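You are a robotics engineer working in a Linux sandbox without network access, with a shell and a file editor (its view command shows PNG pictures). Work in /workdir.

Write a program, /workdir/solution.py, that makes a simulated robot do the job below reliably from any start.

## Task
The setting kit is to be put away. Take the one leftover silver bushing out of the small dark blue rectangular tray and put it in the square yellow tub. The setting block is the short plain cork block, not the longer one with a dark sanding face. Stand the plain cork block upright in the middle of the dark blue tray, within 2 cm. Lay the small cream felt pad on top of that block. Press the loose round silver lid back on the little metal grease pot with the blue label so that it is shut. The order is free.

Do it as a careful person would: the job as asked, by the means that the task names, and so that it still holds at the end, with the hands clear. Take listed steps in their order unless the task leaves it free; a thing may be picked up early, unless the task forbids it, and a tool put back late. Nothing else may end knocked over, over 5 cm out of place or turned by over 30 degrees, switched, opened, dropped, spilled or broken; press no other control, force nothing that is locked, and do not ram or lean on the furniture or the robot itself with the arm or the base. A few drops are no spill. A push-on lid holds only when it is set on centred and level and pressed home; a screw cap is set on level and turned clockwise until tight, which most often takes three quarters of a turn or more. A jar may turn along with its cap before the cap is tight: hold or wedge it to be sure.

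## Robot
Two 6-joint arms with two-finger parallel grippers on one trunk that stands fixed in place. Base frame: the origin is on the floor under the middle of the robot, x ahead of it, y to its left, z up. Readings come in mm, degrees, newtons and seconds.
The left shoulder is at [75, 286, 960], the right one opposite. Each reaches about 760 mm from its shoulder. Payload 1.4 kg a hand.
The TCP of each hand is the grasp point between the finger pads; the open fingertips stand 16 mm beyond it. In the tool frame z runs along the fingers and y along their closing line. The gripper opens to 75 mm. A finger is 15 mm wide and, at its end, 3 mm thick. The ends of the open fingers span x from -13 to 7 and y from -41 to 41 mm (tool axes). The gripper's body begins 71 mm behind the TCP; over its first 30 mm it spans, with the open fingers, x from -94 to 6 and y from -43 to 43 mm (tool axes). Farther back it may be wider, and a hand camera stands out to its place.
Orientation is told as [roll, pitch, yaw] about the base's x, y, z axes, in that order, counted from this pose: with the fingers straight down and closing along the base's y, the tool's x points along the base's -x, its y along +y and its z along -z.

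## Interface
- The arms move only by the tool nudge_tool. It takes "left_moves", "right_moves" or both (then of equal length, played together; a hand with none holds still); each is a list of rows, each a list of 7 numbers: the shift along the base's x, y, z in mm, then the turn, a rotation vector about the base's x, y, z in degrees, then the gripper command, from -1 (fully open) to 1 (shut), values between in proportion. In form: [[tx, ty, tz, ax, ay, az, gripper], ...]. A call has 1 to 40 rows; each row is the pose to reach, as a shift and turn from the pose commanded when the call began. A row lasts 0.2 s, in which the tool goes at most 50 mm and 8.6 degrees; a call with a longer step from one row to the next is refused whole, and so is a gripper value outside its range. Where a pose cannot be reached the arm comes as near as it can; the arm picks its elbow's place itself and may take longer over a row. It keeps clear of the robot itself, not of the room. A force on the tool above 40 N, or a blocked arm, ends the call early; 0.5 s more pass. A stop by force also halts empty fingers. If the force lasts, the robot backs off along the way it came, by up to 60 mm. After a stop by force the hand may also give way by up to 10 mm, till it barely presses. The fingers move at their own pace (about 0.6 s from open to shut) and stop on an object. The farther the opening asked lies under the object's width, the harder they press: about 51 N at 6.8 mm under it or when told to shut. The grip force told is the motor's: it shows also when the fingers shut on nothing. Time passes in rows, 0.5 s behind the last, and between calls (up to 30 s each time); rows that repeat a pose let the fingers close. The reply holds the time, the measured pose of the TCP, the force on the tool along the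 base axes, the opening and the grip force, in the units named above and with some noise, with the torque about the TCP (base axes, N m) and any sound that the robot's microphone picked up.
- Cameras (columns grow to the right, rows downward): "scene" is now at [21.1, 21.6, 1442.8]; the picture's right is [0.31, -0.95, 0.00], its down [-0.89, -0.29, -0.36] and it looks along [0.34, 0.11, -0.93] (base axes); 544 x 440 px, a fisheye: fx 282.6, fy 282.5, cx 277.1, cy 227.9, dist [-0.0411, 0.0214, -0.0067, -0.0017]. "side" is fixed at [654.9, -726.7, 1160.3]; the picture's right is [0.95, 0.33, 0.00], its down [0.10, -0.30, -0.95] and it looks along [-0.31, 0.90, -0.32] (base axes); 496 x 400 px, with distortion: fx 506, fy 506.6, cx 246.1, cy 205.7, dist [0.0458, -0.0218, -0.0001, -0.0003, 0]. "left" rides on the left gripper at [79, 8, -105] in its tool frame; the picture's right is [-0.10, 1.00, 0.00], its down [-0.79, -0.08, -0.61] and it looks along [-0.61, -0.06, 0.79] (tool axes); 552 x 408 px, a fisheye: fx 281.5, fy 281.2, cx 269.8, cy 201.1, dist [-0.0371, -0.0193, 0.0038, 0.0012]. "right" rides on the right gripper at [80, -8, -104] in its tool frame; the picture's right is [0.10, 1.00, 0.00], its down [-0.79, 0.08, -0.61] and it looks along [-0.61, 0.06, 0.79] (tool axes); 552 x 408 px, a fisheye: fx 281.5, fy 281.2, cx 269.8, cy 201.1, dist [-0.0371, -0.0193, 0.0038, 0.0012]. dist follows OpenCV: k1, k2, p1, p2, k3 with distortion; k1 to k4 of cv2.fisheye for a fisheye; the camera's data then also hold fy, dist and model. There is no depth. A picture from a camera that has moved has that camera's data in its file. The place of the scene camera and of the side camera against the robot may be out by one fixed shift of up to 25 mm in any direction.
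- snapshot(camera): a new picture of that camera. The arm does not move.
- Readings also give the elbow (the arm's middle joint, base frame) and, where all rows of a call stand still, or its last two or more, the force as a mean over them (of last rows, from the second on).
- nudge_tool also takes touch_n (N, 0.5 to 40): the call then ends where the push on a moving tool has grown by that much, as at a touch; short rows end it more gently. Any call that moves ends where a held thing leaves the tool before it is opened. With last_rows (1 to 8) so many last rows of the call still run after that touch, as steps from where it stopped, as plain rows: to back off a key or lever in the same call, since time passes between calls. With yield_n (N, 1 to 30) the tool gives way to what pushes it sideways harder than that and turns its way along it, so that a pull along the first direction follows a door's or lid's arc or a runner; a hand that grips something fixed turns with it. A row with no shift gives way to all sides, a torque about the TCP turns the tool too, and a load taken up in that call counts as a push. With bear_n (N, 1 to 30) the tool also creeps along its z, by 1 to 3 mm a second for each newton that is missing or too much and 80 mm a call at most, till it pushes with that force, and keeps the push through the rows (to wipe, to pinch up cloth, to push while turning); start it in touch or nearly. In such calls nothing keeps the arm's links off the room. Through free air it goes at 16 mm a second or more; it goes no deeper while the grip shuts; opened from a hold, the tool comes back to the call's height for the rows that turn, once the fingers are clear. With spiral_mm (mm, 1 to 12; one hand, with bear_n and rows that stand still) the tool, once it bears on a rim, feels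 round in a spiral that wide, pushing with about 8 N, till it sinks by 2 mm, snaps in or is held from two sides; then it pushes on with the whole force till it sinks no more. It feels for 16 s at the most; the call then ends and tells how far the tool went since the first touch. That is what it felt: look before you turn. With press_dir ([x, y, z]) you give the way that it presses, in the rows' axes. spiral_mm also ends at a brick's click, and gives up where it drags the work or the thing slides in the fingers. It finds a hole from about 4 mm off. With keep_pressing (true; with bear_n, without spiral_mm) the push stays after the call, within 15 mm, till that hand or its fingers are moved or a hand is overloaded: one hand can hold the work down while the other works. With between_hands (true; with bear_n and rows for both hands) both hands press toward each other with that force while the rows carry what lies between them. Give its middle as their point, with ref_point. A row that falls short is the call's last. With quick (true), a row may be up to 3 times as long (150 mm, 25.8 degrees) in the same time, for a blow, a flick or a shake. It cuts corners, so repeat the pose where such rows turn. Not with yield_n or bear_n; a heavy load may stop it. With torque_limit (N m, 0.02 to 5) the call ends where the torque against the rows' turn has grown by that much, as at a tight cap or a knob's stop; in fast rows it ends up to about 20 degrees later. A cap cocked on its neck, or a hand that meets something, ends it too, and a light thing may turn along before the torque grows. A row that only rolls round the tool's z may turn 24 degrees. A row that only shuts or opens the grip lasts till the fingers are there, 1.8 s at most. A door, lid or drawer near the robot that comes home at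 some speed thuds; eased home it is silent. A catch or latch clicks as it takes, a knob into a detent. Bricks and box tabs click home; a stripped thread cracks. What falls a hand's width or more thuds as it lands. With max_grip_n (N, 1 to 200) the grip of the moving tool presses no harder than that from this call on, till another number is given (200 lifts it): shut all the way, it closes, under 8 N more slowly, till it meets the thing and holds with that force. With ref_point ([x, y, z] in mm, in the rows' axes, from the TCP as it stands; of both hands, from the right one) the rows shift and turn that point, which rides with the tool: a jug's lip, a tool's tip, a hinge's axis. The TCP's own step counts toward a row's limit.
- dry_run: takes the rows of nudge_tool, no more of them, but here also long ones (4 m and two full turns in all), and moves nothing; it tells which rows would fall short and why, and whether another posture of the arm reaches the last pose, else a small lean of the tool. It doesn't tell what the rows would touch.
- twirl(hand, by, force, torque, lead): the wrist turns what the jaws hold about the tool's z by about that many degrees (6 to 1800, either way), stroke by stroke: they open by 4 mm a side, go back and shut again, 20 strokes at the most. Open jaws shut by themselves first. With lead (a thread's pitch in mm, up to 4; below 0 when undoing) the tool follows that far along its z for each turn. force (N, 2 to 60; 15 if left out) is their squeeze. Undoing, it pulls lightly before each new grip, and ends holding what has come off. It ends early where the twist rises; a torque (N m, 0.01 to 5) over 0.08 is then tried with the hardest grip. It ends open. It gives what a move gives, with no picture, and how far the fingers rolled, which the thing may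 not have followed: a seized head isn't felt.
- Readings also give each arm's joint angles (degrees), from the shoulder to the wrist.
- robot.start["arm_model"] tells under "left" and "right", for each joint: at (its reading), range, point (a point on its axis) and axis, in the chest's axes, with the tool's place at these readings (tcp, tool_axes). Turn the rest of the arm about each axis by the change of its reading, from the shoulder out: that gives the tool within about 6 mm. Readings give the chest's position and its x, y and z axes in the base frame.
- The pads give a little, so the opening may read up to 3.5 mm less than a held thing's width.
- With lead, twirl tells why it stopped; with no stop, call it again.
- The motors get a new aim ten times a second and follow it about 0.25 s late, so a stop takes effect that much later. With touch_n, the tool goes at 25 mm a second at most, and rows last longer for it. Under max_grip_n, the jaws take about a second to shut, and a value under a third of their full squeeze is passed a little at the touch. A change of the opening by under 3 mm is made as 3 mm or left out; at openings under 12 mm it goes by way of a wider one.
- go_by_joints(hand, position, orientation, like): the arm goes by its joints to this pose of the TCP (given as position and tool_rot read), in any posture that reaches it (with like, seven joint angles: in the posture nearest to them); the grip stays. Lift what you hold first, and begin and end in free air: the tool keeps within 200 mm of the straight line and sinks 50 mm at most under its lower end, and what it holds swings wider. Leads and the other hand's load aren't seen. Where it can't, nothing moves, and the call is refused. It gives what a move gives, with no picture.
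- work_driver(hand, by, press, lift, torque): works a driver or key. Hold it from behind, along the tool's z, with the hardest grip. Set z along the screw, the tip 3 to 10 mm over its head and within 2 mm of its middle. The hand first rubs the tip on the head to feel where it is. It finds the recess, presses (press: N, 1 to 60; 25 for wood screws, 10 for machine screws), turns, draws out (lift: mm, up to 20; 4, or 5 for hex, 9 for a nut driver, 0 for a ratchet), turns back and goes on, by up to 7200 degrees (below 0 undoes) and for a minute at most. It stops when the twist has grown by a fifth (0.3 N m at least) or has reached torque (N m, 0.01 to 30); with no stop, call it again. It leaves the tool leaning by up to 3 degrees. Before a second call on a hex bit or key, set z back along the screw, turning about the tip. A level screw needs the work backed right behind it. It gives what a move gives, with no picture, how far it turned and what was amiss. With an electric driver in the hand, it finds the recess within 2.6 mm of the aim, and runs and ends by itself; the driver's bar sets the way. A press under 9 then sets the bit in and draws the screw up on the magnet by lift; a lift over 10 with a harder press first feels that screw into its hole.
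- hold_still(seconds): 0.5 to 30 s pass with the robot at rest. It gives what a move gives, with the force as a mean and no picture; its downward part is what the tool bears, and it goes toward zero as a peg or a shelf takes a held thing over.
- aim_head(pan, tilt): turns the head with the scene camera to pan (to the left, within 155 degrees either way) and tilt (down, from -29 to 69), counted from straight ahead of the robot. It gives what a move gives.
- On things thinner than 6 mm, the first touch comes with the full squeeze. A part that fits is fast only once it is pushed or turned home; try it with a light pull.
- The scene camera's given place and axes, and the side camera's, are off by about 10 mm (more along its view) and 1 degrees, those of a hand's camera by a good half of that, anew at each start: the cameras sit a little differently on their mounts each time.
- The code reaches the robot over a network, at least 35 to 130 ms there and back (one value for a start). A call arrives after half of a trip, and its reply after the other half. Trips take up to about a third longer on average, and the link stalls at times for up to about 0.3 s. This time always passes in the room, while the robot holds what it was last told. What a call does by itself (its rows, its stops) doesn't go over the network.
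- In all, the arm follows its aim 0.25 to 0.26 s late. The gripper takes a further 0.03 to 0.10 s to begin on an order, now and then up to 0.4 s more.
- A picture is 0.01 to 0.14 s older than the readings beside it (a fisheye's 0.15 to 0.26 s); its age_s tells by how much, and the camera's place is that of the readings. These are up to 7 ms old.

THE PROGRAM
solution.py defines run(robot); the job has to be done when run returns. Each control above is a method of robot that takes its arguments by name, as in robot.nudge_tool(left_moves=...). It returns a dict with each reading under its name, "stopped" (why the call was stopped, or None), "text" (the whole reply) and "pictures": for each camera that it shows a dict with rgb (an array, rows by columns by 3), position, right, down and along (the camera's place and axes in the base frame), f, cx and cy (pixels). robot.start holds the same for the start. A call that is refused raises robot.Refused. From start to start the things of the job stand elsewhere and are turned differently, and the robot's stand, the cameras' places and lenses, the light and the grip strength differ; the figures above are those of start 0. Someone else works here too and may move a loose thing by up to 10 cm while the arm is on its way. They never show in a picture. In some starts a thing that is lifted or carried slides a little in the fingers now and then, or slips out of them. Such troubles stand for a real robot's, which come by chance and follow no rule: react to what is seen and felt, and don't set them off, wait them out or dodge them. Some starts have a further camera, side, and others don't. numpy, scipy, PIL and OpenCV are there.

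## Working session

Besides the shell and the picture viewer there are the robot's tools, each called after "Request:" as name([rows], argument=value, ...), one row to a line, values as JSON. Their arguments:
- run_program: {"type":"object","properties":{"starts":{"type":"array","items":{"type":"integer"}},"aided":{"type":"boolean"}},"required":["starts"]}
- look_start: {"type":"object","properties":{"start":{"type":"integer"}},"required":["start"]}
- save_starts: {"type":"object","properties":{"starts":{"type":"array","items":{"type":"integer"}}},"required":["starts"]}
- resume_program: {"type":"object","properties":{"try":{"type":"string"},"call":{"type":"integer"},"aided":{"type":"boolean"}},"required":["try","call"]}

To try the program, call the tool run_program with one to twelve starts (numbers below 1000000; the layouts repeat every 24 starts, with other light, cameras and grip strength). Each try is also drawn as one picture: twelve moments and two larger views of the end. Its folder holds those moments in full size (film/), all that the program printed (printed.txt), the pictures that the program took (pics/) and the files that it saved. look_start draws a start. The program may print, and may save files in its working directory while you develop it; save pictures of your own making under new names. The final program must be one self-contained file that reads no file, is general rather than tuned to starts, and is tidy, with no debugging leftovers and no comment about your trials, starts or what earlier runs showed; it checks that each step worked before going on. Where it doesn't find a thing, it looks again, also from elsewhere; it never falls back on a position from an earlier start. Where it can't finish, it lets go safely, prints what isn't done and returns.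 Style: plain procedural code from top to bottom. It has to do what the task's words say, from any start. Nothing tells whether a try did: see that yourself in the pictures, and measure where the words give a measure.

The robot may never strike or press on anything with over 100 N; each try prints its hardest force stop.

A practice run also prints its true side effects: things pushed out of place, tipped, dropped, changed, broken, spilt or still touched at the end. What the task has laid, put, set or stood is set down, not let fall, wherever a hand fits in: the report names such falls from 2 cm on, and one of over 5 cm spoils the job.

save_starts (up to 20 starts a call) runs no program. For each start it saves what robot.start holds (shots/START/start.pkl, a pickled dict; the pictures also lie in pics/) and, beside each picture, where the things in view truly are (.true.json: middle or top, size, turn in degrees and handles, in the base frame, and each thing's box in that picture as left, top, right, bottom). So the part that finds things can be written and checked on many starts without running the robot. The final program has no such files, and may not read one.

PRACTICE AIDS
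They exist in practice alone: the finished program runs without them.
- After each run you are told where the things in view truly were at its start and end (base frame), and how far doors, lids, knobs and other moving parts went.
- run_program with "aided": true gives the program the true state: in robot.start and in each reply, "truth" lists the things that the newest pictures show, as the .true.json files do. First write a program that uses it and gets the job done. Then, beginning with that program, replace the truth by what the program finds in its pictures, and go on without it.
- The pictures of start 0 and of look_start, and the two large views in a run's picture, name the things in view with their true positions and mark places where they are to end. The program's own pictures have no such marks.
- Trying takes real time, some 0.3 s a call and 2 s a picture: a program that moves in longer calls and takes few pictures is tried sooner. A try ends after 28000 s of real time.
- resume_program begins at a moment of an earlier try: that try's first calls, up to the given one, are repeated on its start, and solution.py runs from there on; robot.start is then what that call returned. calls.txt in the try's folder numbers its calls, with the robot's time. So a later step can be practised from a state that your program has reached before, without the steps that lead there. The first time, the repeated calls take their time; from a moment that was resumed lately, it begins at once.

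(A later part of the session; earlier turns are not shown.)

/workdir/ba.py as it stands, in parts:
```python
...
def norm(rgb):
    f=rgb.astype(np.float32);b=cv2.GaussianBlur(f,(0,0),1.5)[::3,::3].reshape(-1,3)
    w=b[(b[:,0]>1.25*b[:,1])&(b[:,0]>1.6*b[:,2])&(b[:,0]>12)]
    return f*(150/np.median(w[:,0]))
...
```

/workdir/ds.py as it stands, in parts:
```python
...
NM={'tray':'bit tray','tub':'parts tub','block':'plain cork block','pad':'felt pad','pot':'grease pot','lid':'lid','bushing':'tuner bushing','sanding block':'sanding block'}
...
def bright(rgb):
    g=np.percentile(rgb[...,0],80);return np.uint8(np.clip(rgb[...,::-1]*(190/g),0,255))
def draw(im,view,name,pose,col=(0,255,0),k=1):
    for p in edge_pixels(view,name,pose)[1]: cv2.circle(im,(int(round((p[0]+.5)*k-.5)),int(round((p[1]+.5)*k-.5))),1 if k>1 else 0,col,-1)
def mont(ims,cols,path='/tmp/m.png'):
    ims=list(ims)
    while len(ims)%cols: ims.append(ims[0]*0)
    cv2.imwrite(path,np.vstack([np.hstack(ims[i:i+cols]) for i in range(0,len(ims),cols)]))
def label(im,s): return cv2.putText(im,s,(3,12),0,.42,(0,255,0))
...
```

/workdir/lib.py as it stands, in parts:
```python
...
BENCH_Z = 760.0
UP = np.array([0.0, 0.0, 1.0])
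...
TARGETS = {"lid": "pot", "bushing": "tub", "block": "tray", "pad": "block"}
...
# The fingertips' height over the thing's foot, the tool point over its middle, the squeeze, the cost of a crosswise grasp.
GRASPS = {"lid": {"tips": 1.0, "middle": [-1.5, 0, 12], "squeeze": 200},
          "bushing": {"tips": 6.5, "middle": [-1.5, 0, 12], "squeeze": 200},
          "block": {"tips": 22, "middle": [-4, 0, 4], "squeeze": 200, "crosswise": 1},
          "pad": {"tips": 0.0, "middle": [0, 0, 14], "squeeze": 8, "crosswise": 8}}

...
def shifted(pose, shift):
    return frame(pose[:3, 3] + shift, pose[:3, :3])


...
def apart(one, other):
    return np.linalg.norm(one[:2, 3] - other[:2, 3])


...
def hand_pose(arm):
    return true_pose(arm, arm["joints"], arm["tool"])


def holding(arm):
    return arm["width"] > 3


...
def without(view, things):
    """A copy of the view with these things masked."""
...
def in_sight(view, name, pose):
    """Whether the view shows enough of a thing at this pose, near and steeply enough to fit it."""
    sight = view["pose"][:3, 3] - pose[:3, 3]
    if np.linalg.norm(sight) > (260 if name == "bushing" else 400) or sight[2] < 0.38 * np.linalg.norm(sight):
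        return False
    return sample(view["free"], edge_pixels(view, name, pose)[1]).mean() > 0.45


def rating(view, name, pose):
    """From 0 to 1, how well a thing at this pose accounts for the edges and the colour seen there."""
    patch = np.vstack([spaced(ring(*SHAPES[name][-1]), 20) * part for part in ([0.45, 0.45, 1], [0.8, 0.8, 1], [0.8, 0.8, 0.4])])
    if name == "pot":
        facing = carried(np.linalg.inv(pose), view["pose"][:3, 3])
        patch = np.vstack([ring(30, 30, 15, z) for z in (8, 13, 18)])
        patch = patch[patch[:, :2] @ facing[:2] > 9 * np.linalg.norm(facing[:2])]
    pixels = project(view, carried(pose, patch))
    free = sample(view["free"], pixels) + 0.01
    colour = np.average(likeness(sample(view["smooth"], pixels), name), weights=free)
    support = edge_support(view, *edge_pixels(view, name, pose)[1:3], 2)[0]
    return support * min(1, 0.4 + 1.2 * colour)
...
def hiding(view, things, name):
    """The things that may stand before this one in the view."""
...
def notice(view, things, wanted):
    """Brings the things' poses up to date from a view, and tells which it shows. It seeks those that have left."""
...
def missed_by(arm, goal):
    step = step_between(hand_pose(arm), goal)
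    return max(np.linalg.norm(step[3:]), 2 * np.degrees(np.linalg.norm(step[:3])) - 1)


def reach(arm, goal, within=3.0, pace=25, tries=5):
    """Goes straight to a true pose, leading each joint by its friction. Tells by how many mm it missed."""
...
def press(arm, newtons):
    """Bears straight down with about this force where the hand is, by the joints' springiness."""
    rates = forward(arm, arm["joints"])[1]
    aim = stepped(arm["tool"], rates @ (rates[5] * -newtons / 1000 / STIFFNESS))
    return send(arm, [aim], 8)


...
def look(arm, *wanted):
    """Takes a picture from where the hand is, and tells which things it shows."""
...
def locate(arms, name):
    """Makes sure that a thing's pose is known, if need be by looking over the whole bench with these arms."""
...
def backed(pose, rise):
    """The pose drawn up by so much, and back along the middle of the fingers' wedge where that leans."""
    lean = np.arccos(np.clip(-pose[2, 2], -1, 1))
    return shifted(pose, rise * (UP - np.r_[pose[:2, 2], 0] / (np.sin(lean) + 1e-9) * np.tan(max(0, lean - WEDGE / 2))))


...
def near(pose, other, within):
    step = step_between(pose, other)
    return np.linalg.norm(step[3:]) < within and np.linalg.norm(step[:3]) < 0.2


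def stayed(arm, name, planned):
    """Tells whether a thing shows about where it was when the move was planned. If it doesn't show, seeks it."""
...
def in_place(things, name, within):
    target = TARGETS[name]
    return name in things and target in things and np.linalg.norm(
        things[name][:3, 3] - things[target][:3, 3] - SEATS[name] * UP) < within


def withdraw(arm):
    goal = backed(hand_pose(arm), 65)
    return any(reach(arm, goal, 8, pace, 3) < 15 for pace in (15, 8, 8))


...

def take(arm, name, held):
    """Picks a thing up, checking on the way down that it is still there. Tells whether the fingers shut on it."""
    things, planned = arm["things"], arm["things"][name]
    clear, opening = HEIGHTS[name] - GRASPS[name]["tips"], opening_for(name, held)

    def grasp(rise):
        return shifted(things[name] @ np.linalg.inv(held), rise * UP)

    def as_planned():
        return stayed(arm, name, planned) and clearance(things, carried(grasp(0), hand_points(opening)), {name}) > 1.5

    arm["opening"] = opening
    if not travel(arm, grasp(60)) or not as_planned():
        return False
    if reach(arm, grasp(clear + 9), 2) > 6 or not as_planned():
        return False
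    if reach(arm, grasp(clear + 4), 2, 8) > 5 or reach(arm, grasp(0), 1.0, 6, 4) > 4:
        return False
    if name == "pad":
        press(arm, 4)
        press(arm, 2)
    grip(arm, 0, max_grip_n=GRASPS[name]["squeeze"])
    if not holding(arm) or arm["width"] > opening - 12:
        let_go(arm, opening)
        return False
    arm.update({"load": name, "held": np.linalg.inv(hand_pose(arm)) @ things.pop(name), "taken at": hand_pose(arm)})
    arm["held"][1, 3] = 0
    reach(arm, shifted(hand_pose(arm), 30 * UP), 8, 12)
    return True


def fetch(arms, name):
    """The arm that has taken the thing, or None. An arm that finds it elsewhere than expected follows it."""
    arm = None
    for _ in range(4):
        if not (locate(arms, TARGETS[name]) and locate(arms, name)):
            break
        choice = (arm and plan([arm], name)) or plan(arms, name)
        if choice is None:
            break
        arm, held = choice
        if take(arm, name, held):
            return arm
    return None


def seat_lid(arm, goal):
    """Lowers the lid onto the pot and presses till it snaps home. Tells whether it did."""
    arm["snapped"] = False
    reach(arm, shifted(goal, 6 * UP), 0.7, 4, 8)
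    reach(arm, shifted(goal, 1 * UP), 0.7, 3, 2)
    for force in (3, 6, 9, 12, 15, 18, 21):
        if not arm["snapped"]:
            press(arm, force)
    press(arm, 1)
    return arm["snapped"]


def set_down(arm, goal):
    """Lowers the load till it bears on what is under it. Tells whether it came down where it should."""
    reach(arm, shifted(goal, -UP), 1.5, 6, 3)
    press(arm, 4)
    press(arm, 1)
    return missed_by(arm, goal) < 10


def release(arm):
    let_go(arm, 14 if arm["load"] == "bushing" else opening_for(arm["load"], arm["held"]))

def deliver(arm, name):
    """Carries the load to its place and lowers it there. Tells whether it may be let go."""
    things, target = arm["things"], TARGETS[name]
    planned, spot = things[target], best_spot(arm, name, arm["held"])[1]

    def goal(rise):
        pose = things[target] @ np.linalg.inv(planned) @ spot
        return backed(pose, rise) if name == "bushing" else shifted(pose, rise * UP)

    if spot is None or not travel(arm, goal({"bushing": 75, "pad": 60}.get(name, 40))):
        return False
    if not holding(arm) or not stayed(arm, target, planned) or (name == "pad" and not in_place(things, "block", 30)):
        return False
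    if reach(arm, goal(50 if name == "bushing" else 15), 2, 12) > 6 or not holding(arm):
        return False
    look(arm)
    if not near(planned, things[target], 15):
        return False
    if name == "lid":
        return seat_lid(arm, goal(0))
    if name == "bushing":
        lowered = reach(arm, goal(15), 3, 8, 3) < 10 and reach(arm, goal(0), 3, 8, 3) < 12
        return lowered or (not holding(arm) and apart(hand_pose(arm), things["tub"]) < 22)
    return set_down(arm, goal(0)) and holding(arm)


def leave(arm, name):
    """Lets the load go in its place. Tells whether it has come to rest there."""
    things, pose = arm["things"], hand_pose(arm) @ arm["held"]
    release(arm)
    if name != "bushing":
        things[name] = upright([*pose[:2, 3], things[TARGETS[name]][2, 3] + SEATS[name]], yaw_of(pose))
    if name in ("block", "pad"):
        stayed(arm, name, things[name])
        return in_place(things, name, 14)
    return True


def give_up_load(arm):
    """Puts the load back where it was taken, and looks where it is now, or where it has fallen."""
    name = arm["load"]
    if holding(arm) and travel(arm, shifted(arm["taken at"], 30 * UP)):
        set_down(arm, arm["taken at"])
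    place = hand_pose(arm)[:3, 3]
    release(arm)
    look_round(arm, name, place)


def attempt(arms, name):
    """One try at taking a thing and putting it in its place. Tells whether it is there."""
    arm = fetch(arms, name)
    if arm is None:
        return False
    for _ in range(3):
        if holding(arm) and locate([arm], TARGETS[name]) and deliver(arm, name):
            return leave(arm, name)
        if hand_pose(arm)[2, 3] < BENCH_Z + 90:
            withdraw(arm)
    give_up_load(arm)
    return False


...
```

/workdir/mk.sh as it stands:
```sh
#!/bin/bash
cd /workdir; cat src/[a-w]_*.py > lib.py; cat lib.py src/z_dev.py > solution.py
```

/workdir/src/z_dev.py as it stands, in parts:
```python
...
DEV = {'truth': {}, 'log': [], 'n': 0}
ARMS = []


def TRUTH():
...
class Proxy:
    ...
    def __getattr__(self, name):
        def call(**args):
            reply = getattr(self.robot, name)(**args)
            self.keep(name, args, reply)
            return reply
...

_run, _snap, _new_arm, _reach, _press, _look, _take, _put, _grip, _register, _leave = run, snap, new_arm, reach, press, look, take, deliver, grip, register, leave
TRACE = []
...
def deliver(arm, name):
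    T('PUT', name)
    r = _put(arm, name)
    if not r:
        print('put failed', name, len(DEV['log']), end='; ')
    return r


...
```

```bash
cd /workdir; python - <<'EOF'
def sub(f,a,b):
    s=open(f).read(); assert s.count(a)==1,(f,a,s.count(a)); open(f,'w').write(s.replace(a,b))
sub('src/a_geo.py','"lid": {"tips": 1.0,','"lid": {"tips": 0,')
sub('src/a_geo.py','"pad": {"tips": 0.0,','"pad": {"tips": 0,')
h='src/h_job.py'
sub(h,'''    if reach(arm, grasp(clear + 4), 2, 8) > 5 or reach(arm, grasp(0), 1.0, 6, 4) > 4:
        return False
    if name == "pad":
        press(arm, 4)
        press(arm, 2)
''','''    flat = GRASPS[name]["tips"] == 0
    if reach(arm, grasp(clear + 4), 2, 8) > 5 or reach(arm, grasp(3 if flat else 0), 1.0, 6, 4) > 4:
        return False
    if flat:
        touch_down(arm, grasp(0))
''')
sub(h,'''    arm.update({"load": name, "held"''','''    look(arm)
    arm.update({"load": name, "held"''')
sub(h,'''def set_down(arm, goal):
    """Lowers the load till it bears on what is under it. Tells whether it came down where it should."""
    reach(arm, shifted(goal, -UP), 1.5, 6, 3)
    press(arm, 4)
    press(arm, 1)
    return missed_by(arm, goal) < 10


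''','')
sub(h,'''def take(arm''','''def touch_down(arm, goal):
    """Comes down till the fingers or the load bear lightly. Tells whether that is where it should be."""
    reach(arm, shifted(goal, -UP), 1.0, 6, 1)
    press(arm, 5)
    press(arm, 1.5)
    return apart(hand_pose(arm), goal) < 8 and missed_by(arm, goal) < 16


def take(arm''')
sub(h,'return set_down(arm, goal(0)) and','return touch_down(arm, goal(0)) and')
sub(h,'        set_down(arm, arm["taken at"])','        reach(arm, shifted(arm["taken at"], 12 * UP), 2, 8)\n        touch_down(arm, arm["taken at"])')
sub(h,'''    """Lowers the lid onto the pot and presses till it snaps home. Tells whether it did."""
    arm["snapped"] = False
    reach(arm, shifted(goal, 6 * UP), 0.7, 4, 8)
    reach(arm, shifted(goal, 1 * UP), 0.7, 3, 2)
    for force in (3, 6, 9, 12, 15, 18, 21):
        if not arm["snapped"]:
            press(arm, force)
''','''    """Lowers the lid onto the pot and presses till it snaps home or tips away. Tells whether it snapped."""
    arm["snapped"] = False
    reach(arm, shifted(goal, 9 * UP), 0.7, 4, 6)
    reach(arm, shifted(goal, 2 * UP), 0.7, 3, 1)
    for force in (3, 5, 7, 9, 12, 15, 18, 21):
        if not arm["snapped"] and hand_pose(arm)[2, 3] > goal[2, 3] - 7:
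            press(arm, force)
''')
sub(h,'''def deliver(arm, name):
    """Carries the load to its place and lowers it there. Tells whether it may be let go."""
''','''def bring(arm, name):
    """Carries the load to just over its place. Gives the tool's pose for setting it down there, or None."""
''')
sub(h,'''        return False
    if not holding(arm) or not stayed(arm, target, planned) or (name == "pad" and not in_place(things, "block", 30)):
        return False
    if reach(arm, goal(50 if name == "bushing" else 15), 2, 12) > 6 or not holding(arm):
        return False
    look(arm)
    if not near(planned, things[target], 15):
        return False
    if name == "lid":
        return seat_lid(arm, goal(0))
    if name == "bushing":
        lowered = reach(arm, goal(15), 3, 8, 3) < 10 and reach(arm, goal(0), 3, 8, 3) < 12
        return lowered or (not holding(arm) and apart(hand_pose(arm), things["tub"]) < 22)
    return touch_down(arm, goal(0)) and holding(arm)
''','''        return None
    if not holding(arm) or not stayed(arm, target, planned) or (name == "pad" and not in_place(things, "block", 30)):
        return None
    if reach(arm, goal(50 if name == "bushing" else 15), 2, 12) > 6 or not holding(arm):
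        return None
    look(arm)
    return goal(0) if near(planned, things[target], 15) else None


def lower(arm, name, goal):
    """Lowers the load into its place. Tells whether it may be let go."""
    if name == "lid":
        return seat_lid(arm, goal)
    if name == "bushing":
        lowered = reach(arm, backed(goal, 15), 3, 8, 3) < 10 and reach(arm, goal, 3, 8, 3) < 12
        return lowered or (not holding(arm) and apart(hand_pose(arm), arm["things"]["tub"]) < 22)
    return touch_down(arm, goal) and holding(arm)
''')
sub(h,'''    for _ in range(3):
        if holding(arm) and locate([arm], TARGETS[name]) and deliver(arm, name):
            return leave(arm, name)
        if hand_pose(arm)[2, 3] < BENCH_Z + 90:
            withdraw(arm)
    give_up_load(arm)
''','''    for _ in range(4):
        goal = bring(arm, name) if holding(arm) and locate([arm], TARGETS[name]) else None
        if goal is not None:
            if lower(arm, name, goal):
                return leave(arm, name)
            withdraw(arm)
            break
    give_up_load(arm)
''')
f='src/z_dev.py'
sub(f,'look, take, deliver,','look, take, bring,')
sub(f,'def deliver(arm','def bring(arm')
sub(f,'''    r = _put(arm, name)
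    if not r:''','''    r = _put(arm, name)
    if r is None:''')
sub(f,'''def leave(arm, name):''','''_lower = lower


def lower(arm, name, goal):
    r = _lower(arm, name, goal)
    if not r:
        print('lower failed', name, len(DEV['log']), end='; ')
    return r


def leave(arm, name):''')
sub(f,'''            reply = getattr(self.robot, name)(**args)
''','''            key = [k for k in args if k.endswith('_moves')]
            load = [a['load'] for a in ARMS if a['load']]
            if key and load and load[0] in DROP and np.linalg.norm(args[key[0]][-1][:2]) > 50:
                DROP.remove(load[0])
                rows = args[key[0]]
                cut = int(np.random.default_rng().uniform(0.15, 0.6) * len(rows))
                rows = rows[:cut] + [r[:6] + [0.5 if load[0] == 'bushing' else -0.6] for r in rows[cut:cut + 3]]
                rows += [rows[-1][:6] + [1.0]] * 8
                reply = dict(self.robot.nudge_tool(**{key[0]: rows}), stopped='emulated slip of ' + load[0])
            else:
                reply = getattr(self.robot, name)(**args)
''')
sub(f,'ARMS = []\n','ARMS = []\nDROP = [] # DROP\n')
open('mk.sh','w').write('''#!/bin/bash
cd /workdir; cat src/[a-w]_*.py > lib.py; cat lib.py src/z_dev.py | sed "s/^DROP = .*/DROP = '$1'.split()/" > solution.py
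''')
EOF
./mk.sh "lid bushing block pad"; python -c "import solution; print(solution.DROP)"
```

```text
['lid', 'bushing', 'block', 'pad']
```

Request:
run_program(starts=[3016,26,27,28,29], aided=true)

```text
start 3016: the program ran to its end; ended at 270 s after 119 calls; force stops 0; side effects: none; picture: runs/014_start3016/film.png
truly, at the start (base frame, mm): tuner bushing middle [300.0, 27.0, 775.0], turned -164.0 degrees; parts tub middle [567.0, -163.0, 795.0], turned 152.0 degrees; plain cork block middle [348.0, -158.0, 782.0], turned -8.0 degrees; bit tray middle [289.0, 22.0, 769.0], turned 134.0 degrees; felt pad middle [416.0, -157.0, 762.0], turned 179.0 degrees; grease pot middle [512.0, 60.0, 776.0], turned -72.0 degrees; lid middle [420.0, 230.0, 765.0], turned -90.0 degrees; sanding block middle [620.0, -330.0, 773.0], turned -20.0 degrees
truly, at the end (base frame, mm): tuner bushing middle [409.0, 102.0, 767.0], turned -170.0 degrees; parts tub middle [567.0, -163.0, 795.0], turned 152.0 degrees; plain cork block middle [348.0, -158.0, 782.0], turned -8.0 degrees; bit tray middle [289.0, 22.0, 769.0], turned 134.0 degrees; felt pad middle [416.0, -157.0, 762.0], turned 179.0 degrees; grease pot middle [512.0, 60.0, 776.0], turned -72.0 degrees; cross screwdriver middle [600.0, -560.0, 775.0], turned -82.0 degrees; sanding block middle [620.0, -330.0, 773.0], turned -20.0 degrees; flat screwdriver middle [655.0, -560.0, 775.0], turned -86.0 degrees; guitar jack plug middle [680.0, 428.0, 767.0], turned 177.0 degrees; lid middle [512.0, 60.0, 792.0], turned -107.0 degrees
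  STOP 40 emulated slip of lid
put failed lid 41; round lid True 45; heard snap 87; round bushing True 93; take failed bushing 97;   STOP 110 emulated slip of bushing
put failed bushing 111; round bushing True 119; not done: the bushing is not in its place at the tub
not done: the block is not in its place at the tray
not done: the pad is not in its place at the block
calls 120 pictures 29 cpu 39 MB 311 snap 1

start 26: the program ran to its end; ended at 1050 s after 463 calls; force stops 0; side effects: none; picture: runs/014_start26/film.png
truly, at the start (base frame, mm): tuner bushing middle [382.0, -101.0, 775.0], turned 95.0 degrees; parts tub middle [580.0, -134.0, 795.0], turned 57.0 degrees; plain cork block middle [322.0, -325.0, 782.0], turned -98.0 degrees; bit tray middle [379.0, -89.0, 769.0], turned 33.0 degrees; felt pad middle [505.0, -274.0, 762.0], turned -84.0 degrees; grease pot middle [399.0, 233.0, 776.0], turned -33.0 degrees; lid middle [420.0, 180.0, 765.0], turned -90.0 degrees; guitar pick middle [581.0, 258.0, 761.0], turned 60.0 degrees; guitar pick middle [583.0, 384.0, 761.0], turned -40.0 degrees; guitar pick middle [609.0, 328.0, 761.0], turned 10.0 degrees; guitar pick middle [598.0, 441.0, 761.0], turned -90.0 degrees; sanding block middle [620.0, -380.0, 773.0], turned -20.0 degrees
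truly, at the end (base frame, mm): tuner bushing middle [554.0, -79.0, 765.0], turned -93.0 degrees; parts tub middle [580.0, -134.0, 795.0], turned 57.0 degrees; plain cork block middle [336.0, -31.0, 790.0], turned -56.0 degrees; bit tray middle [339.0, -28.0, 769.0], turned 33.0 degrees; felt pad middle [335.0, -31.0, 815.0], turned -141.0 degrees; grease pot middle [399.0, 233.0, 776.0], turned -33.0 degrees; guitar pick middle [583.0, 384.0, 761.0], turned -40.0 degrees; guitar pick middle [598.0, 441.0, 761.0], turned -90.0 degrees; sanding block middle [620.0, -380.0, 773.0], turned -20.0 degrees; guitar pick middle [581.0, 258.0, 761.0], turned 60.0 degrees; guitar pick middle [609.0, 328.0, 761.0], turned 10.0 degrees; cross screwdriver middle [600.0, -610.0, 775.0], turned -82.0 degrees; guitar jack plug middle [680.0, 378.0, 767.0], turned 177.0 degrees
truly, parts that move: guitar bass knob turns from 0 (shut) to 300 (open) degrees: 300 at the start, 300 to 300 on the way, 300 at the end; amp volume knob turns from 0 (shut) to 300 (open) degrees: 0 at the start, 0 to 0 on the way, 0 at the end; amp power switch turns from -24 (shut) to 24 (open) degrees: -24 at the start, -24 to -24 on the way, -24 at the end; amp tone knob turns from 0 (shut) to 300 (open) degrees: 150 at the start, 150 to 150 on the way, 150 at the end
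  STOP 42 emulated slip of lid
put failed lid 43; round lid False 59;   STOP 177 emulated slip of bushing
heard thud 177; put failed bushing 178; round bushing False 194; round bushing False 208; round bushing False 248; round bushing False 289; round bushing False 330;   STOP 373 emulated slip of block
put failed block 374; round block True 378;   STOP 427 emulated slip of pad
heard thud 427; put failed pad 428; round pad True 432; not done: the lid is not in its place at the pot
not done: the bushing is not in its place at the tub
calls 464 pictures 175 cpu 119 MB 555 snap 0

start 27: the program ran to its end; ended at 743 s after 357 calls; force stops 0; side effects: none; picture: runs/014_start27/film.png
truly, at the start (base frame, mm): tuner bushing middle [473.0, -27.0, 775.0], turned -24.0 degrees; parts tub middle [621.0, -272.0, 795.0], turned 179.0 degrees; plain cork block middle [479.0, -281.0, 782.0], turned 175.0 degrees; bit tray middle [485.0, -30.0, 769.0], turned -86.0 degrees; felt pad middle [568.0, -153.0, 762.0], turned -158.0 degrees; grease pot middle [426.0, 56.0, 776.0], turned 150.0 degrees; lid middle [470.0, 180.0, 765.0], turned -90.0 degrees
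truly, at the end (base frame, mm): tuner bushing middle [616.0, -274.0, 769.0], turned -54.0 degrees; parts tub middle [621.0, -272.0, 795.0], turned 179.0 degrees; plain cork block middle [480.0, -23.0, 790.0], turned -180.0 degrees; bit tray middle [485.0, -30.0, 769.0], turned -86.0 degrees; felt pad middle [483.0, -26.0, 815.0], turned -101.0 degrees; grease pot middle [425.0, 56.0, 776.0], turned 150.0 degrees; lid middle [425.0, 56.0, 792.0], turned -98.0 degrees; guitar pick middle [631.0, 258.0, 761.0], turned 60.0 degrees; sanding block middle [670.0, -380.0, 773.0], turned -20.0 degrees; guitar pick middle [659.0, 328.0, 761.0], turned 10.0 degrees
truly, parts that move: amp power switch turns from -24 (shut) to 24 (open) degrees: -24 at the start, -24 to -24 on the way, -24 at the end
  STOP 43 emulated slip of lid
put failed lid 44; round lid True 48; heard snap 82; round bushing True 89;   STOP 106 emulated slip of bushing
heard thud 106; put failed bushing 107; round bushing False 119; round bushing True 132; take failed bushing 149;   STOP 213 emulated slip of block
heard thud 213; put failed block 214; round block True 219;   STOP 277 emulated slip of pad
heard thud 277; put failed pad 278; round pad True 284; take failed pad 292; take failed pad 309; calls 358 pictures 64 cpu 52 MB 324 snap 1

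start 28: the program ran to its end; ended at 272 s after 120 calls; force stops 0; side effects: none; picture: runs/014_start28/film.png
truly, at the start (base frame, mm): tuner bushing middle [387.0, 100.0, 775.0], turned -132.0 degrees; parts tub middle [643.0, -153.0, 795.0], turned -163.0 degrees; plain cork block middle [468.0, -261.0, 782.0], turned 54.0 degrees; bit tray middle [380.0, 89.0, 769.0], turned 166.0 degrees; felt pad middle [465.0, -100.0, 762.0], turned -74.0 degrees; grease pot middle [462.0, 97.0, 776.0], turned -176.0 degrees; lid middle [470.0, 230.0, 765.0], turned -90.0 degrees
truly, at the end (base frame, mm): tuner bushing middle [408.0, 90.0, 775.0], turned -136.0 degrees; parts tub middle [643.0, -153.0, 795.0], turned -163.0 degrees; plain cork block middle [468.0, -261.0, 782.0], turned 54.0 degrees; bit tray middle [380.0, 89.0, 769.0], turned 166.0 degrees; felt pad middle [465.0, -100.0, 762.0], turned -74.0 degrees; grease pot middle [461.0, 97.0, 776.0], turned -176.0 degrees; lid middle [461.0, 97.0, 792.0], turned -106.0 degrees; guitar pick middle [631.0, 308.0, 761.0], turned 60.0 degrees; guitar pick middle [659.0, 378.0, 761.0], turned 10.0 degrees; cross screwdriver middle [650.0, -560.0, 775.0], turned -82.0 degrees; sanding block middle [670.0, -330.0, 773.0], turned -20.0 degrees
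  STOP 43 emulated slip of lid
put failed lid 44; round lid True 48; take failed lid 58; heard snap 90;   STOP 112 emulated slip of bushing
put failed bushing 113; round bushing True 120; not done: the bushing is not in its place at the tub
not done: the block is not in its place at the tray
not done: the pad is not in its place at the block
calls 121 pictures 27 cpu 36 MB 311 snap 1

start 29: the program ran to its end; ended at 881 s after 423 calls; force stops 0; side effects: cork block tipped; cork block was dropped, not set down; picture: runs/014_start29/film.png
truly, at the start (base frame, mm): tuner bushing middle [456.0, -10.0, 775.0], turned 142.0 degrees; parts tub middle [576.0, -235.0, 795.0], turned 99.0 degrees; plain cork block middle [337.0, -206.0, 782.0], turned 31.0 degrees; bit tray middle [445.0, -4.0, 769.0], turned 80.0 degrees; felt pad middle [476.0, -313.0, 762.0], turned -136.0 degrees; grease pot middle [415.0, 122.0, 776.0], turned 82.0 degrees; lid middle [420.0, 180.0, 765.0], turned -90.0 degrees; guitar pick middle [581.0, 258.0, 761.0], turned 60.0 degrees; guitar pick middle [583.0, 384.0, 761.0], turned -40.0 degrees; guitar pick middle [609.0, 328.0, 761.0], turned 10.0 degrees; guitar pick middle [598.0, 441.0, 761.0], turned -90.0 degrees; sanding block middle [620.0, -380.0, 773.0], turned -20.0 degrees
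truly, at the end (base frame, mm): tuner bushing middle [509.0, -14.0, 765.0], turned 128.0 degrees; parts tub middle [576.0, -235.0, 795.0], turned 99.0 degrees; plain cork block middle [371.0, -117.0, 776.0], turned -169.0 degrees; bit tray middle [445.0, -4.0, 769.0], turned 80.0 degrees; felt pad middle [476.0, -313.0, 762.0], turned -136.0 degrees; grease pot middle [415.0, 122.0, 776.0], turned 81.0 degrees; lid middle [415.0, 122.0, 792.0], turned -60.0 degrees; guitar pick middle [583.0, 384.0, 761.0], turned -40.0 degrees; guitar pick middle [598.0, 441.0, 761.0], turned -90.0 degrees; guitar pick middle [581.0, 258.0, 761.0], turned 60.0 degrees; sanding block middle [620.0, -380.0, 773.0], turned -20.0 degrees; guitar pick middle [609.0, 328.0, 761.0], turned 10.0 degrees; cross screwdriver middle [600.0, -610.0, 775.0], turned -82.0 degrees; guitar jack plug middle [680.0, 378.0, 767.0], turned 177.0 degrees
truly, parts that move: amp gain knob turns from 0 (shut) to 300 (open) degrees: 90 at the start, 90 to 90 on the way, 90 at the end
  STOP 41 emulated slip of lid
put failed lid 42; round lid True 46; heard snap 80; round bushing True 88;   STOP 100 emulated slip of bushing
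heard thud 100; put failed bushing 101; round bushing False 118; round bushing False 132; round bushing False 172; round bushing True 200; round bushing True 212; take failed bushing 212; round bushing True 217; take failed bushing 217; round bushing True 223; take failed bushing 223; round bushing True 234; take failed bushing 234; round bushing True 240; take failed bushing 240; round bushing True 251; take failed bushing 251; round bushing True 265; take failed bushing 265; round bushing True 276; take failed bushing 276;   STOP 293 emulated slip of block
put failed block 294; round block True 308; round block True 315; take failed block 315; round block True 323; take failed block 323; round block True 330; take failed block 330; round block True 337; take failed block 337; round block True 344; take failed block 344; round block True 351; take failed block 351; round block True 359; take failed block 359; round block True 366; take failed block 366; round block True 373; take failed block 373; round block True 380; take failed block 380; round block True 387; take failed block 387; round block True 395; take failed block 395; round block True 402; take failed block 402; round block True 409; take failed block 409; round block True 416; take failed block 416; round block True 423; take failed block 423; not done: the bushing is not in its place at the tub
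not done: the block is not in its place at the tray
not done: the pad is not in its place at the block
calls 424 pictures 152 cpu 126 MB 520 snap 1
```

```bash
cd /workdir; cat > t_fall.py <<'EOF'
import sys
from ds import *
for d in sorted(sum([glob.glob(f'runs/{r}*/log.pkl') for r in sys.argv[1:]],[])):
    D=pickle.load(open(d,'rb'));L=D['log'];V=sorted([v for h in D['views'].values() for v in h['views']],key=lambda v:v['call'])
    for i,l in enumerate(L):
        if 'slip of' in str(l[2].get('stopped')):
            n=l[2]['stopped'].split()[-1];h='left' if l[3][0][0] else 'right'
            t=next(([t for t in m[2].get('truth') or [] if t['name']==NM[n]] for m in L[i+2:] if any(t['name']==NM[n] for t in m[2].get('truth') or [])),[None])[0]
            f=next((v for v in V if v['call']>i and n in v['things']),None)
            print(d[9:-8],n,i,'hand',np.round(l[2][h+'_position']),'lies',t and (t['centre'],t['tilt']),'found',f and (f['call'],f['things'][n][:3,3].round()))
EOF
OMP_NUM_THREADS=1 python t_fall.py 014; tail -4 runs/014_start3016/trace.txt | cut -c1-200;  tail -3 runs/014_start28/trace.txt | cut -c1-200
```

```text
start26 lid 42 hand [395. 228. 846.] lies ([403.0, 4.0, 779.0], 90) found None
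start26 bushing 177 hand [ 558. -124.  895.] lies ([554.0, -79.0, 765.0], 102) found None
start26 block 373 hand [ 374. -106.  848.] lies ([385.0, -176.0, 782.0], 0) found (380, array([ 387., -174.,  760.]))
start26 pad 427 hand [ 472. -212.  880.] lies ([497.0, -262.0, 762.0], 0) found (435, array([ 498., -261.,  760.]))
start27 lid 43 hand [428.  64. 846.] lies ([453.0, 118.0, 765.0], 0) found (50, array([456., 118., 760.]))
start27 bushing 106 hand [ 570. -169.  884.] lies ([573.0, -77.0, 767.0], 0) found (136, array([575., -81., 760.]))
start27 block 213 hand [494. -61. 902.] lies ([507.0, -128.0, 782.0], 0) found (220, array([ 507., -131.,  760.]))
start27 pad 277 hand [ 540. -121.  871.] lies ([563.0, -145.0, 762.0], 0) found (295, array([ 563., -147.,  760.]))
start28 lid 43 hand [468. 161. 847.] lies ([475.0, 227.0, 765.0], 0) found (50, array([474., 218., 760.]))
start28 bushing 112 hand [466.  33. 874.] lies ([408.0, 90.0, 775.0], 0) found None
start29 lid 41 hand [410. 156. 848.] lies ([418.0, 172.0, 765.0], 0) found (48, array([420., 171., 760.]))
start29 bushing 100 hand [ 518. -105.  883.] lies ([509.0, -14.0, 765.0], 102) found (203, array([509., -10., 760.]))
start29 block 293 hand [422. -70. 878.] lies ([371.0, -117.0, 776.0], 90) found (310, array([ 369., -115.,  760.]))
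start3016 lid 40 hand [460. 175. 861.] lies ([437.0, 218.0, 765.0], 0) found (46, array([433., 208., 760.]))
start3016 bushing 110 hand [374.   7. 893.] lies ([409.0, 102.0, 767.0], 0) found None
 112 ROUND bushing [378.5   6.5 894. ]
 114    look ('bushing',) ['pad', 'tray', 'tub'] {'tub': array([ 5. , 12.1, -0. ])}
 116    look ('bushing',) ['lid', 'tray'] 
 118    look ('bushing',) ['block', 'bushing', 'pad', 'tub'] {'tub': array([-2.9,  0.4, -0. ]), 'block': array([ 2.2, 17.3,  0. ])}
 117    reach (8, 8, 3) [463.  33. 944.] calls 1 err [-0.8  0.4 -0.  -1.  -2.5 -3.1] F [-1.  -0.4 -1.6] w 14.0 
 117 ROUND bushing [464.   35.5 879.7]
 119    look ('bushing',) ['bushing', 'tray'] {'tray': array([19.4, 24.9, -0. ])}
```

```bash
cd /workdir; cat > t_view.py <<'EOF'
import sys,lib
from ds import *
ims=[]
for a in sys.argv[1:]:
    run,c,*w=a.split(':');v=load(run,[int(c)])[0];things=dict(v['things'])
    u=without(v,{v['load']:v['pose']@np.linalg.inv(v['mount'])@v['held']}) if v['load'] else v
    seen=notice(u,things,w);im=bright(v['rgb'])
    for n in things: draw(im,v,n,things[n],(0,255,0) if n in seen else (0,0,255))
    print(a,v['hand'],{n:(things[n][:3,3].round().tolist(),round(float(rating(without(u,hiding(u,things,n)),n,things[n])),2)) for n in seen})
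    ims.append(label(im,a))
mont(ims,2)
EOF
OMP_NUM_THREADS=1 python t_view.py 014_start28:119:bushing 014_start3016:118:bushing 014_start26:181:bushing 014_start29:203:bushing 2>&1 | tail -6; grep look runs/014_start26/trace.txt | awk '$1>177 && $1<196' | cut -c1-100
```

```text
014_start3016:118:bushing right {'pad': ([414.0, -151.0, 760.0], 0.98), 'block': ([345.0, -153.0, 760.0], 1.0), 'bushing': ([328.0, 19.0, 768.0], 0.76), 'tub': ([563.0, -163.0, 760.0], 0.88)}
Traceback (most recent call last):
  File "/workdir/t_view.py", line 5, in <module>
    run,c,*w=a.split(':');v=load(run,[int(c)])[0];things=dict(v['things'])
                            ~~~~~~~~~~~~~~~~~~^^^
IndexError: list index out of range
 182    look ('bushing',) ['tub'] 
 184    look ('bushing',) ['tub'] 
 186    look ('bushing',) ['pad', 'sanding block', 'tub'] {'tub': array([ 0.3, -3.2,  0. ]), 'sandin
 189    look ('bushing',) ['pad', 'sanding block', 'tray'] {'pad': array([ 0.1, -2.3,  0. ])}
 191    look ('bushing',) ['tub'] 
 193    look ('bushing',) ['tub'] 
 195    look ('bushing',) ['pad', 'tray', 'tub'] 
```

```bash
cd /workdir; OMP_NUM_THREADS=1 python t_view.py 014_start28:119:bushing 014_start3016:118:bushing 014_start26:191:bushing 014_start29:199:bushing 2>&1 | tail -6
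```

```text
014_start28:119:bushing right {'tray': ([399.0, 108.0, 760.0], 0.79), 'bushing': ([431.0, 116.0, 768.0], 0.77)}
014_start3016:118:bushing right {'pad': ([414.0, -151.0, 760.0], 0.98), 'bushing': ([328.0, 19.0, 768.0], 0.76), 'block': ([345.0, -153.0, 760.0], 1.0), 'tub': ([563.0, -163.0, 760.0], 0.88)}
014_start26:191:bushing right {'tub': ([583.0, -135.0, 760.0], 0.91)}
014_start29:199:bushing right {'tray': ([444.0, -2.0, 760.0], 1.0), 'lid': ([414.0, 123.0, 789.0], 1.0), 'bushing': ([508.0, -9.0, 760.0], 0.71)}
```

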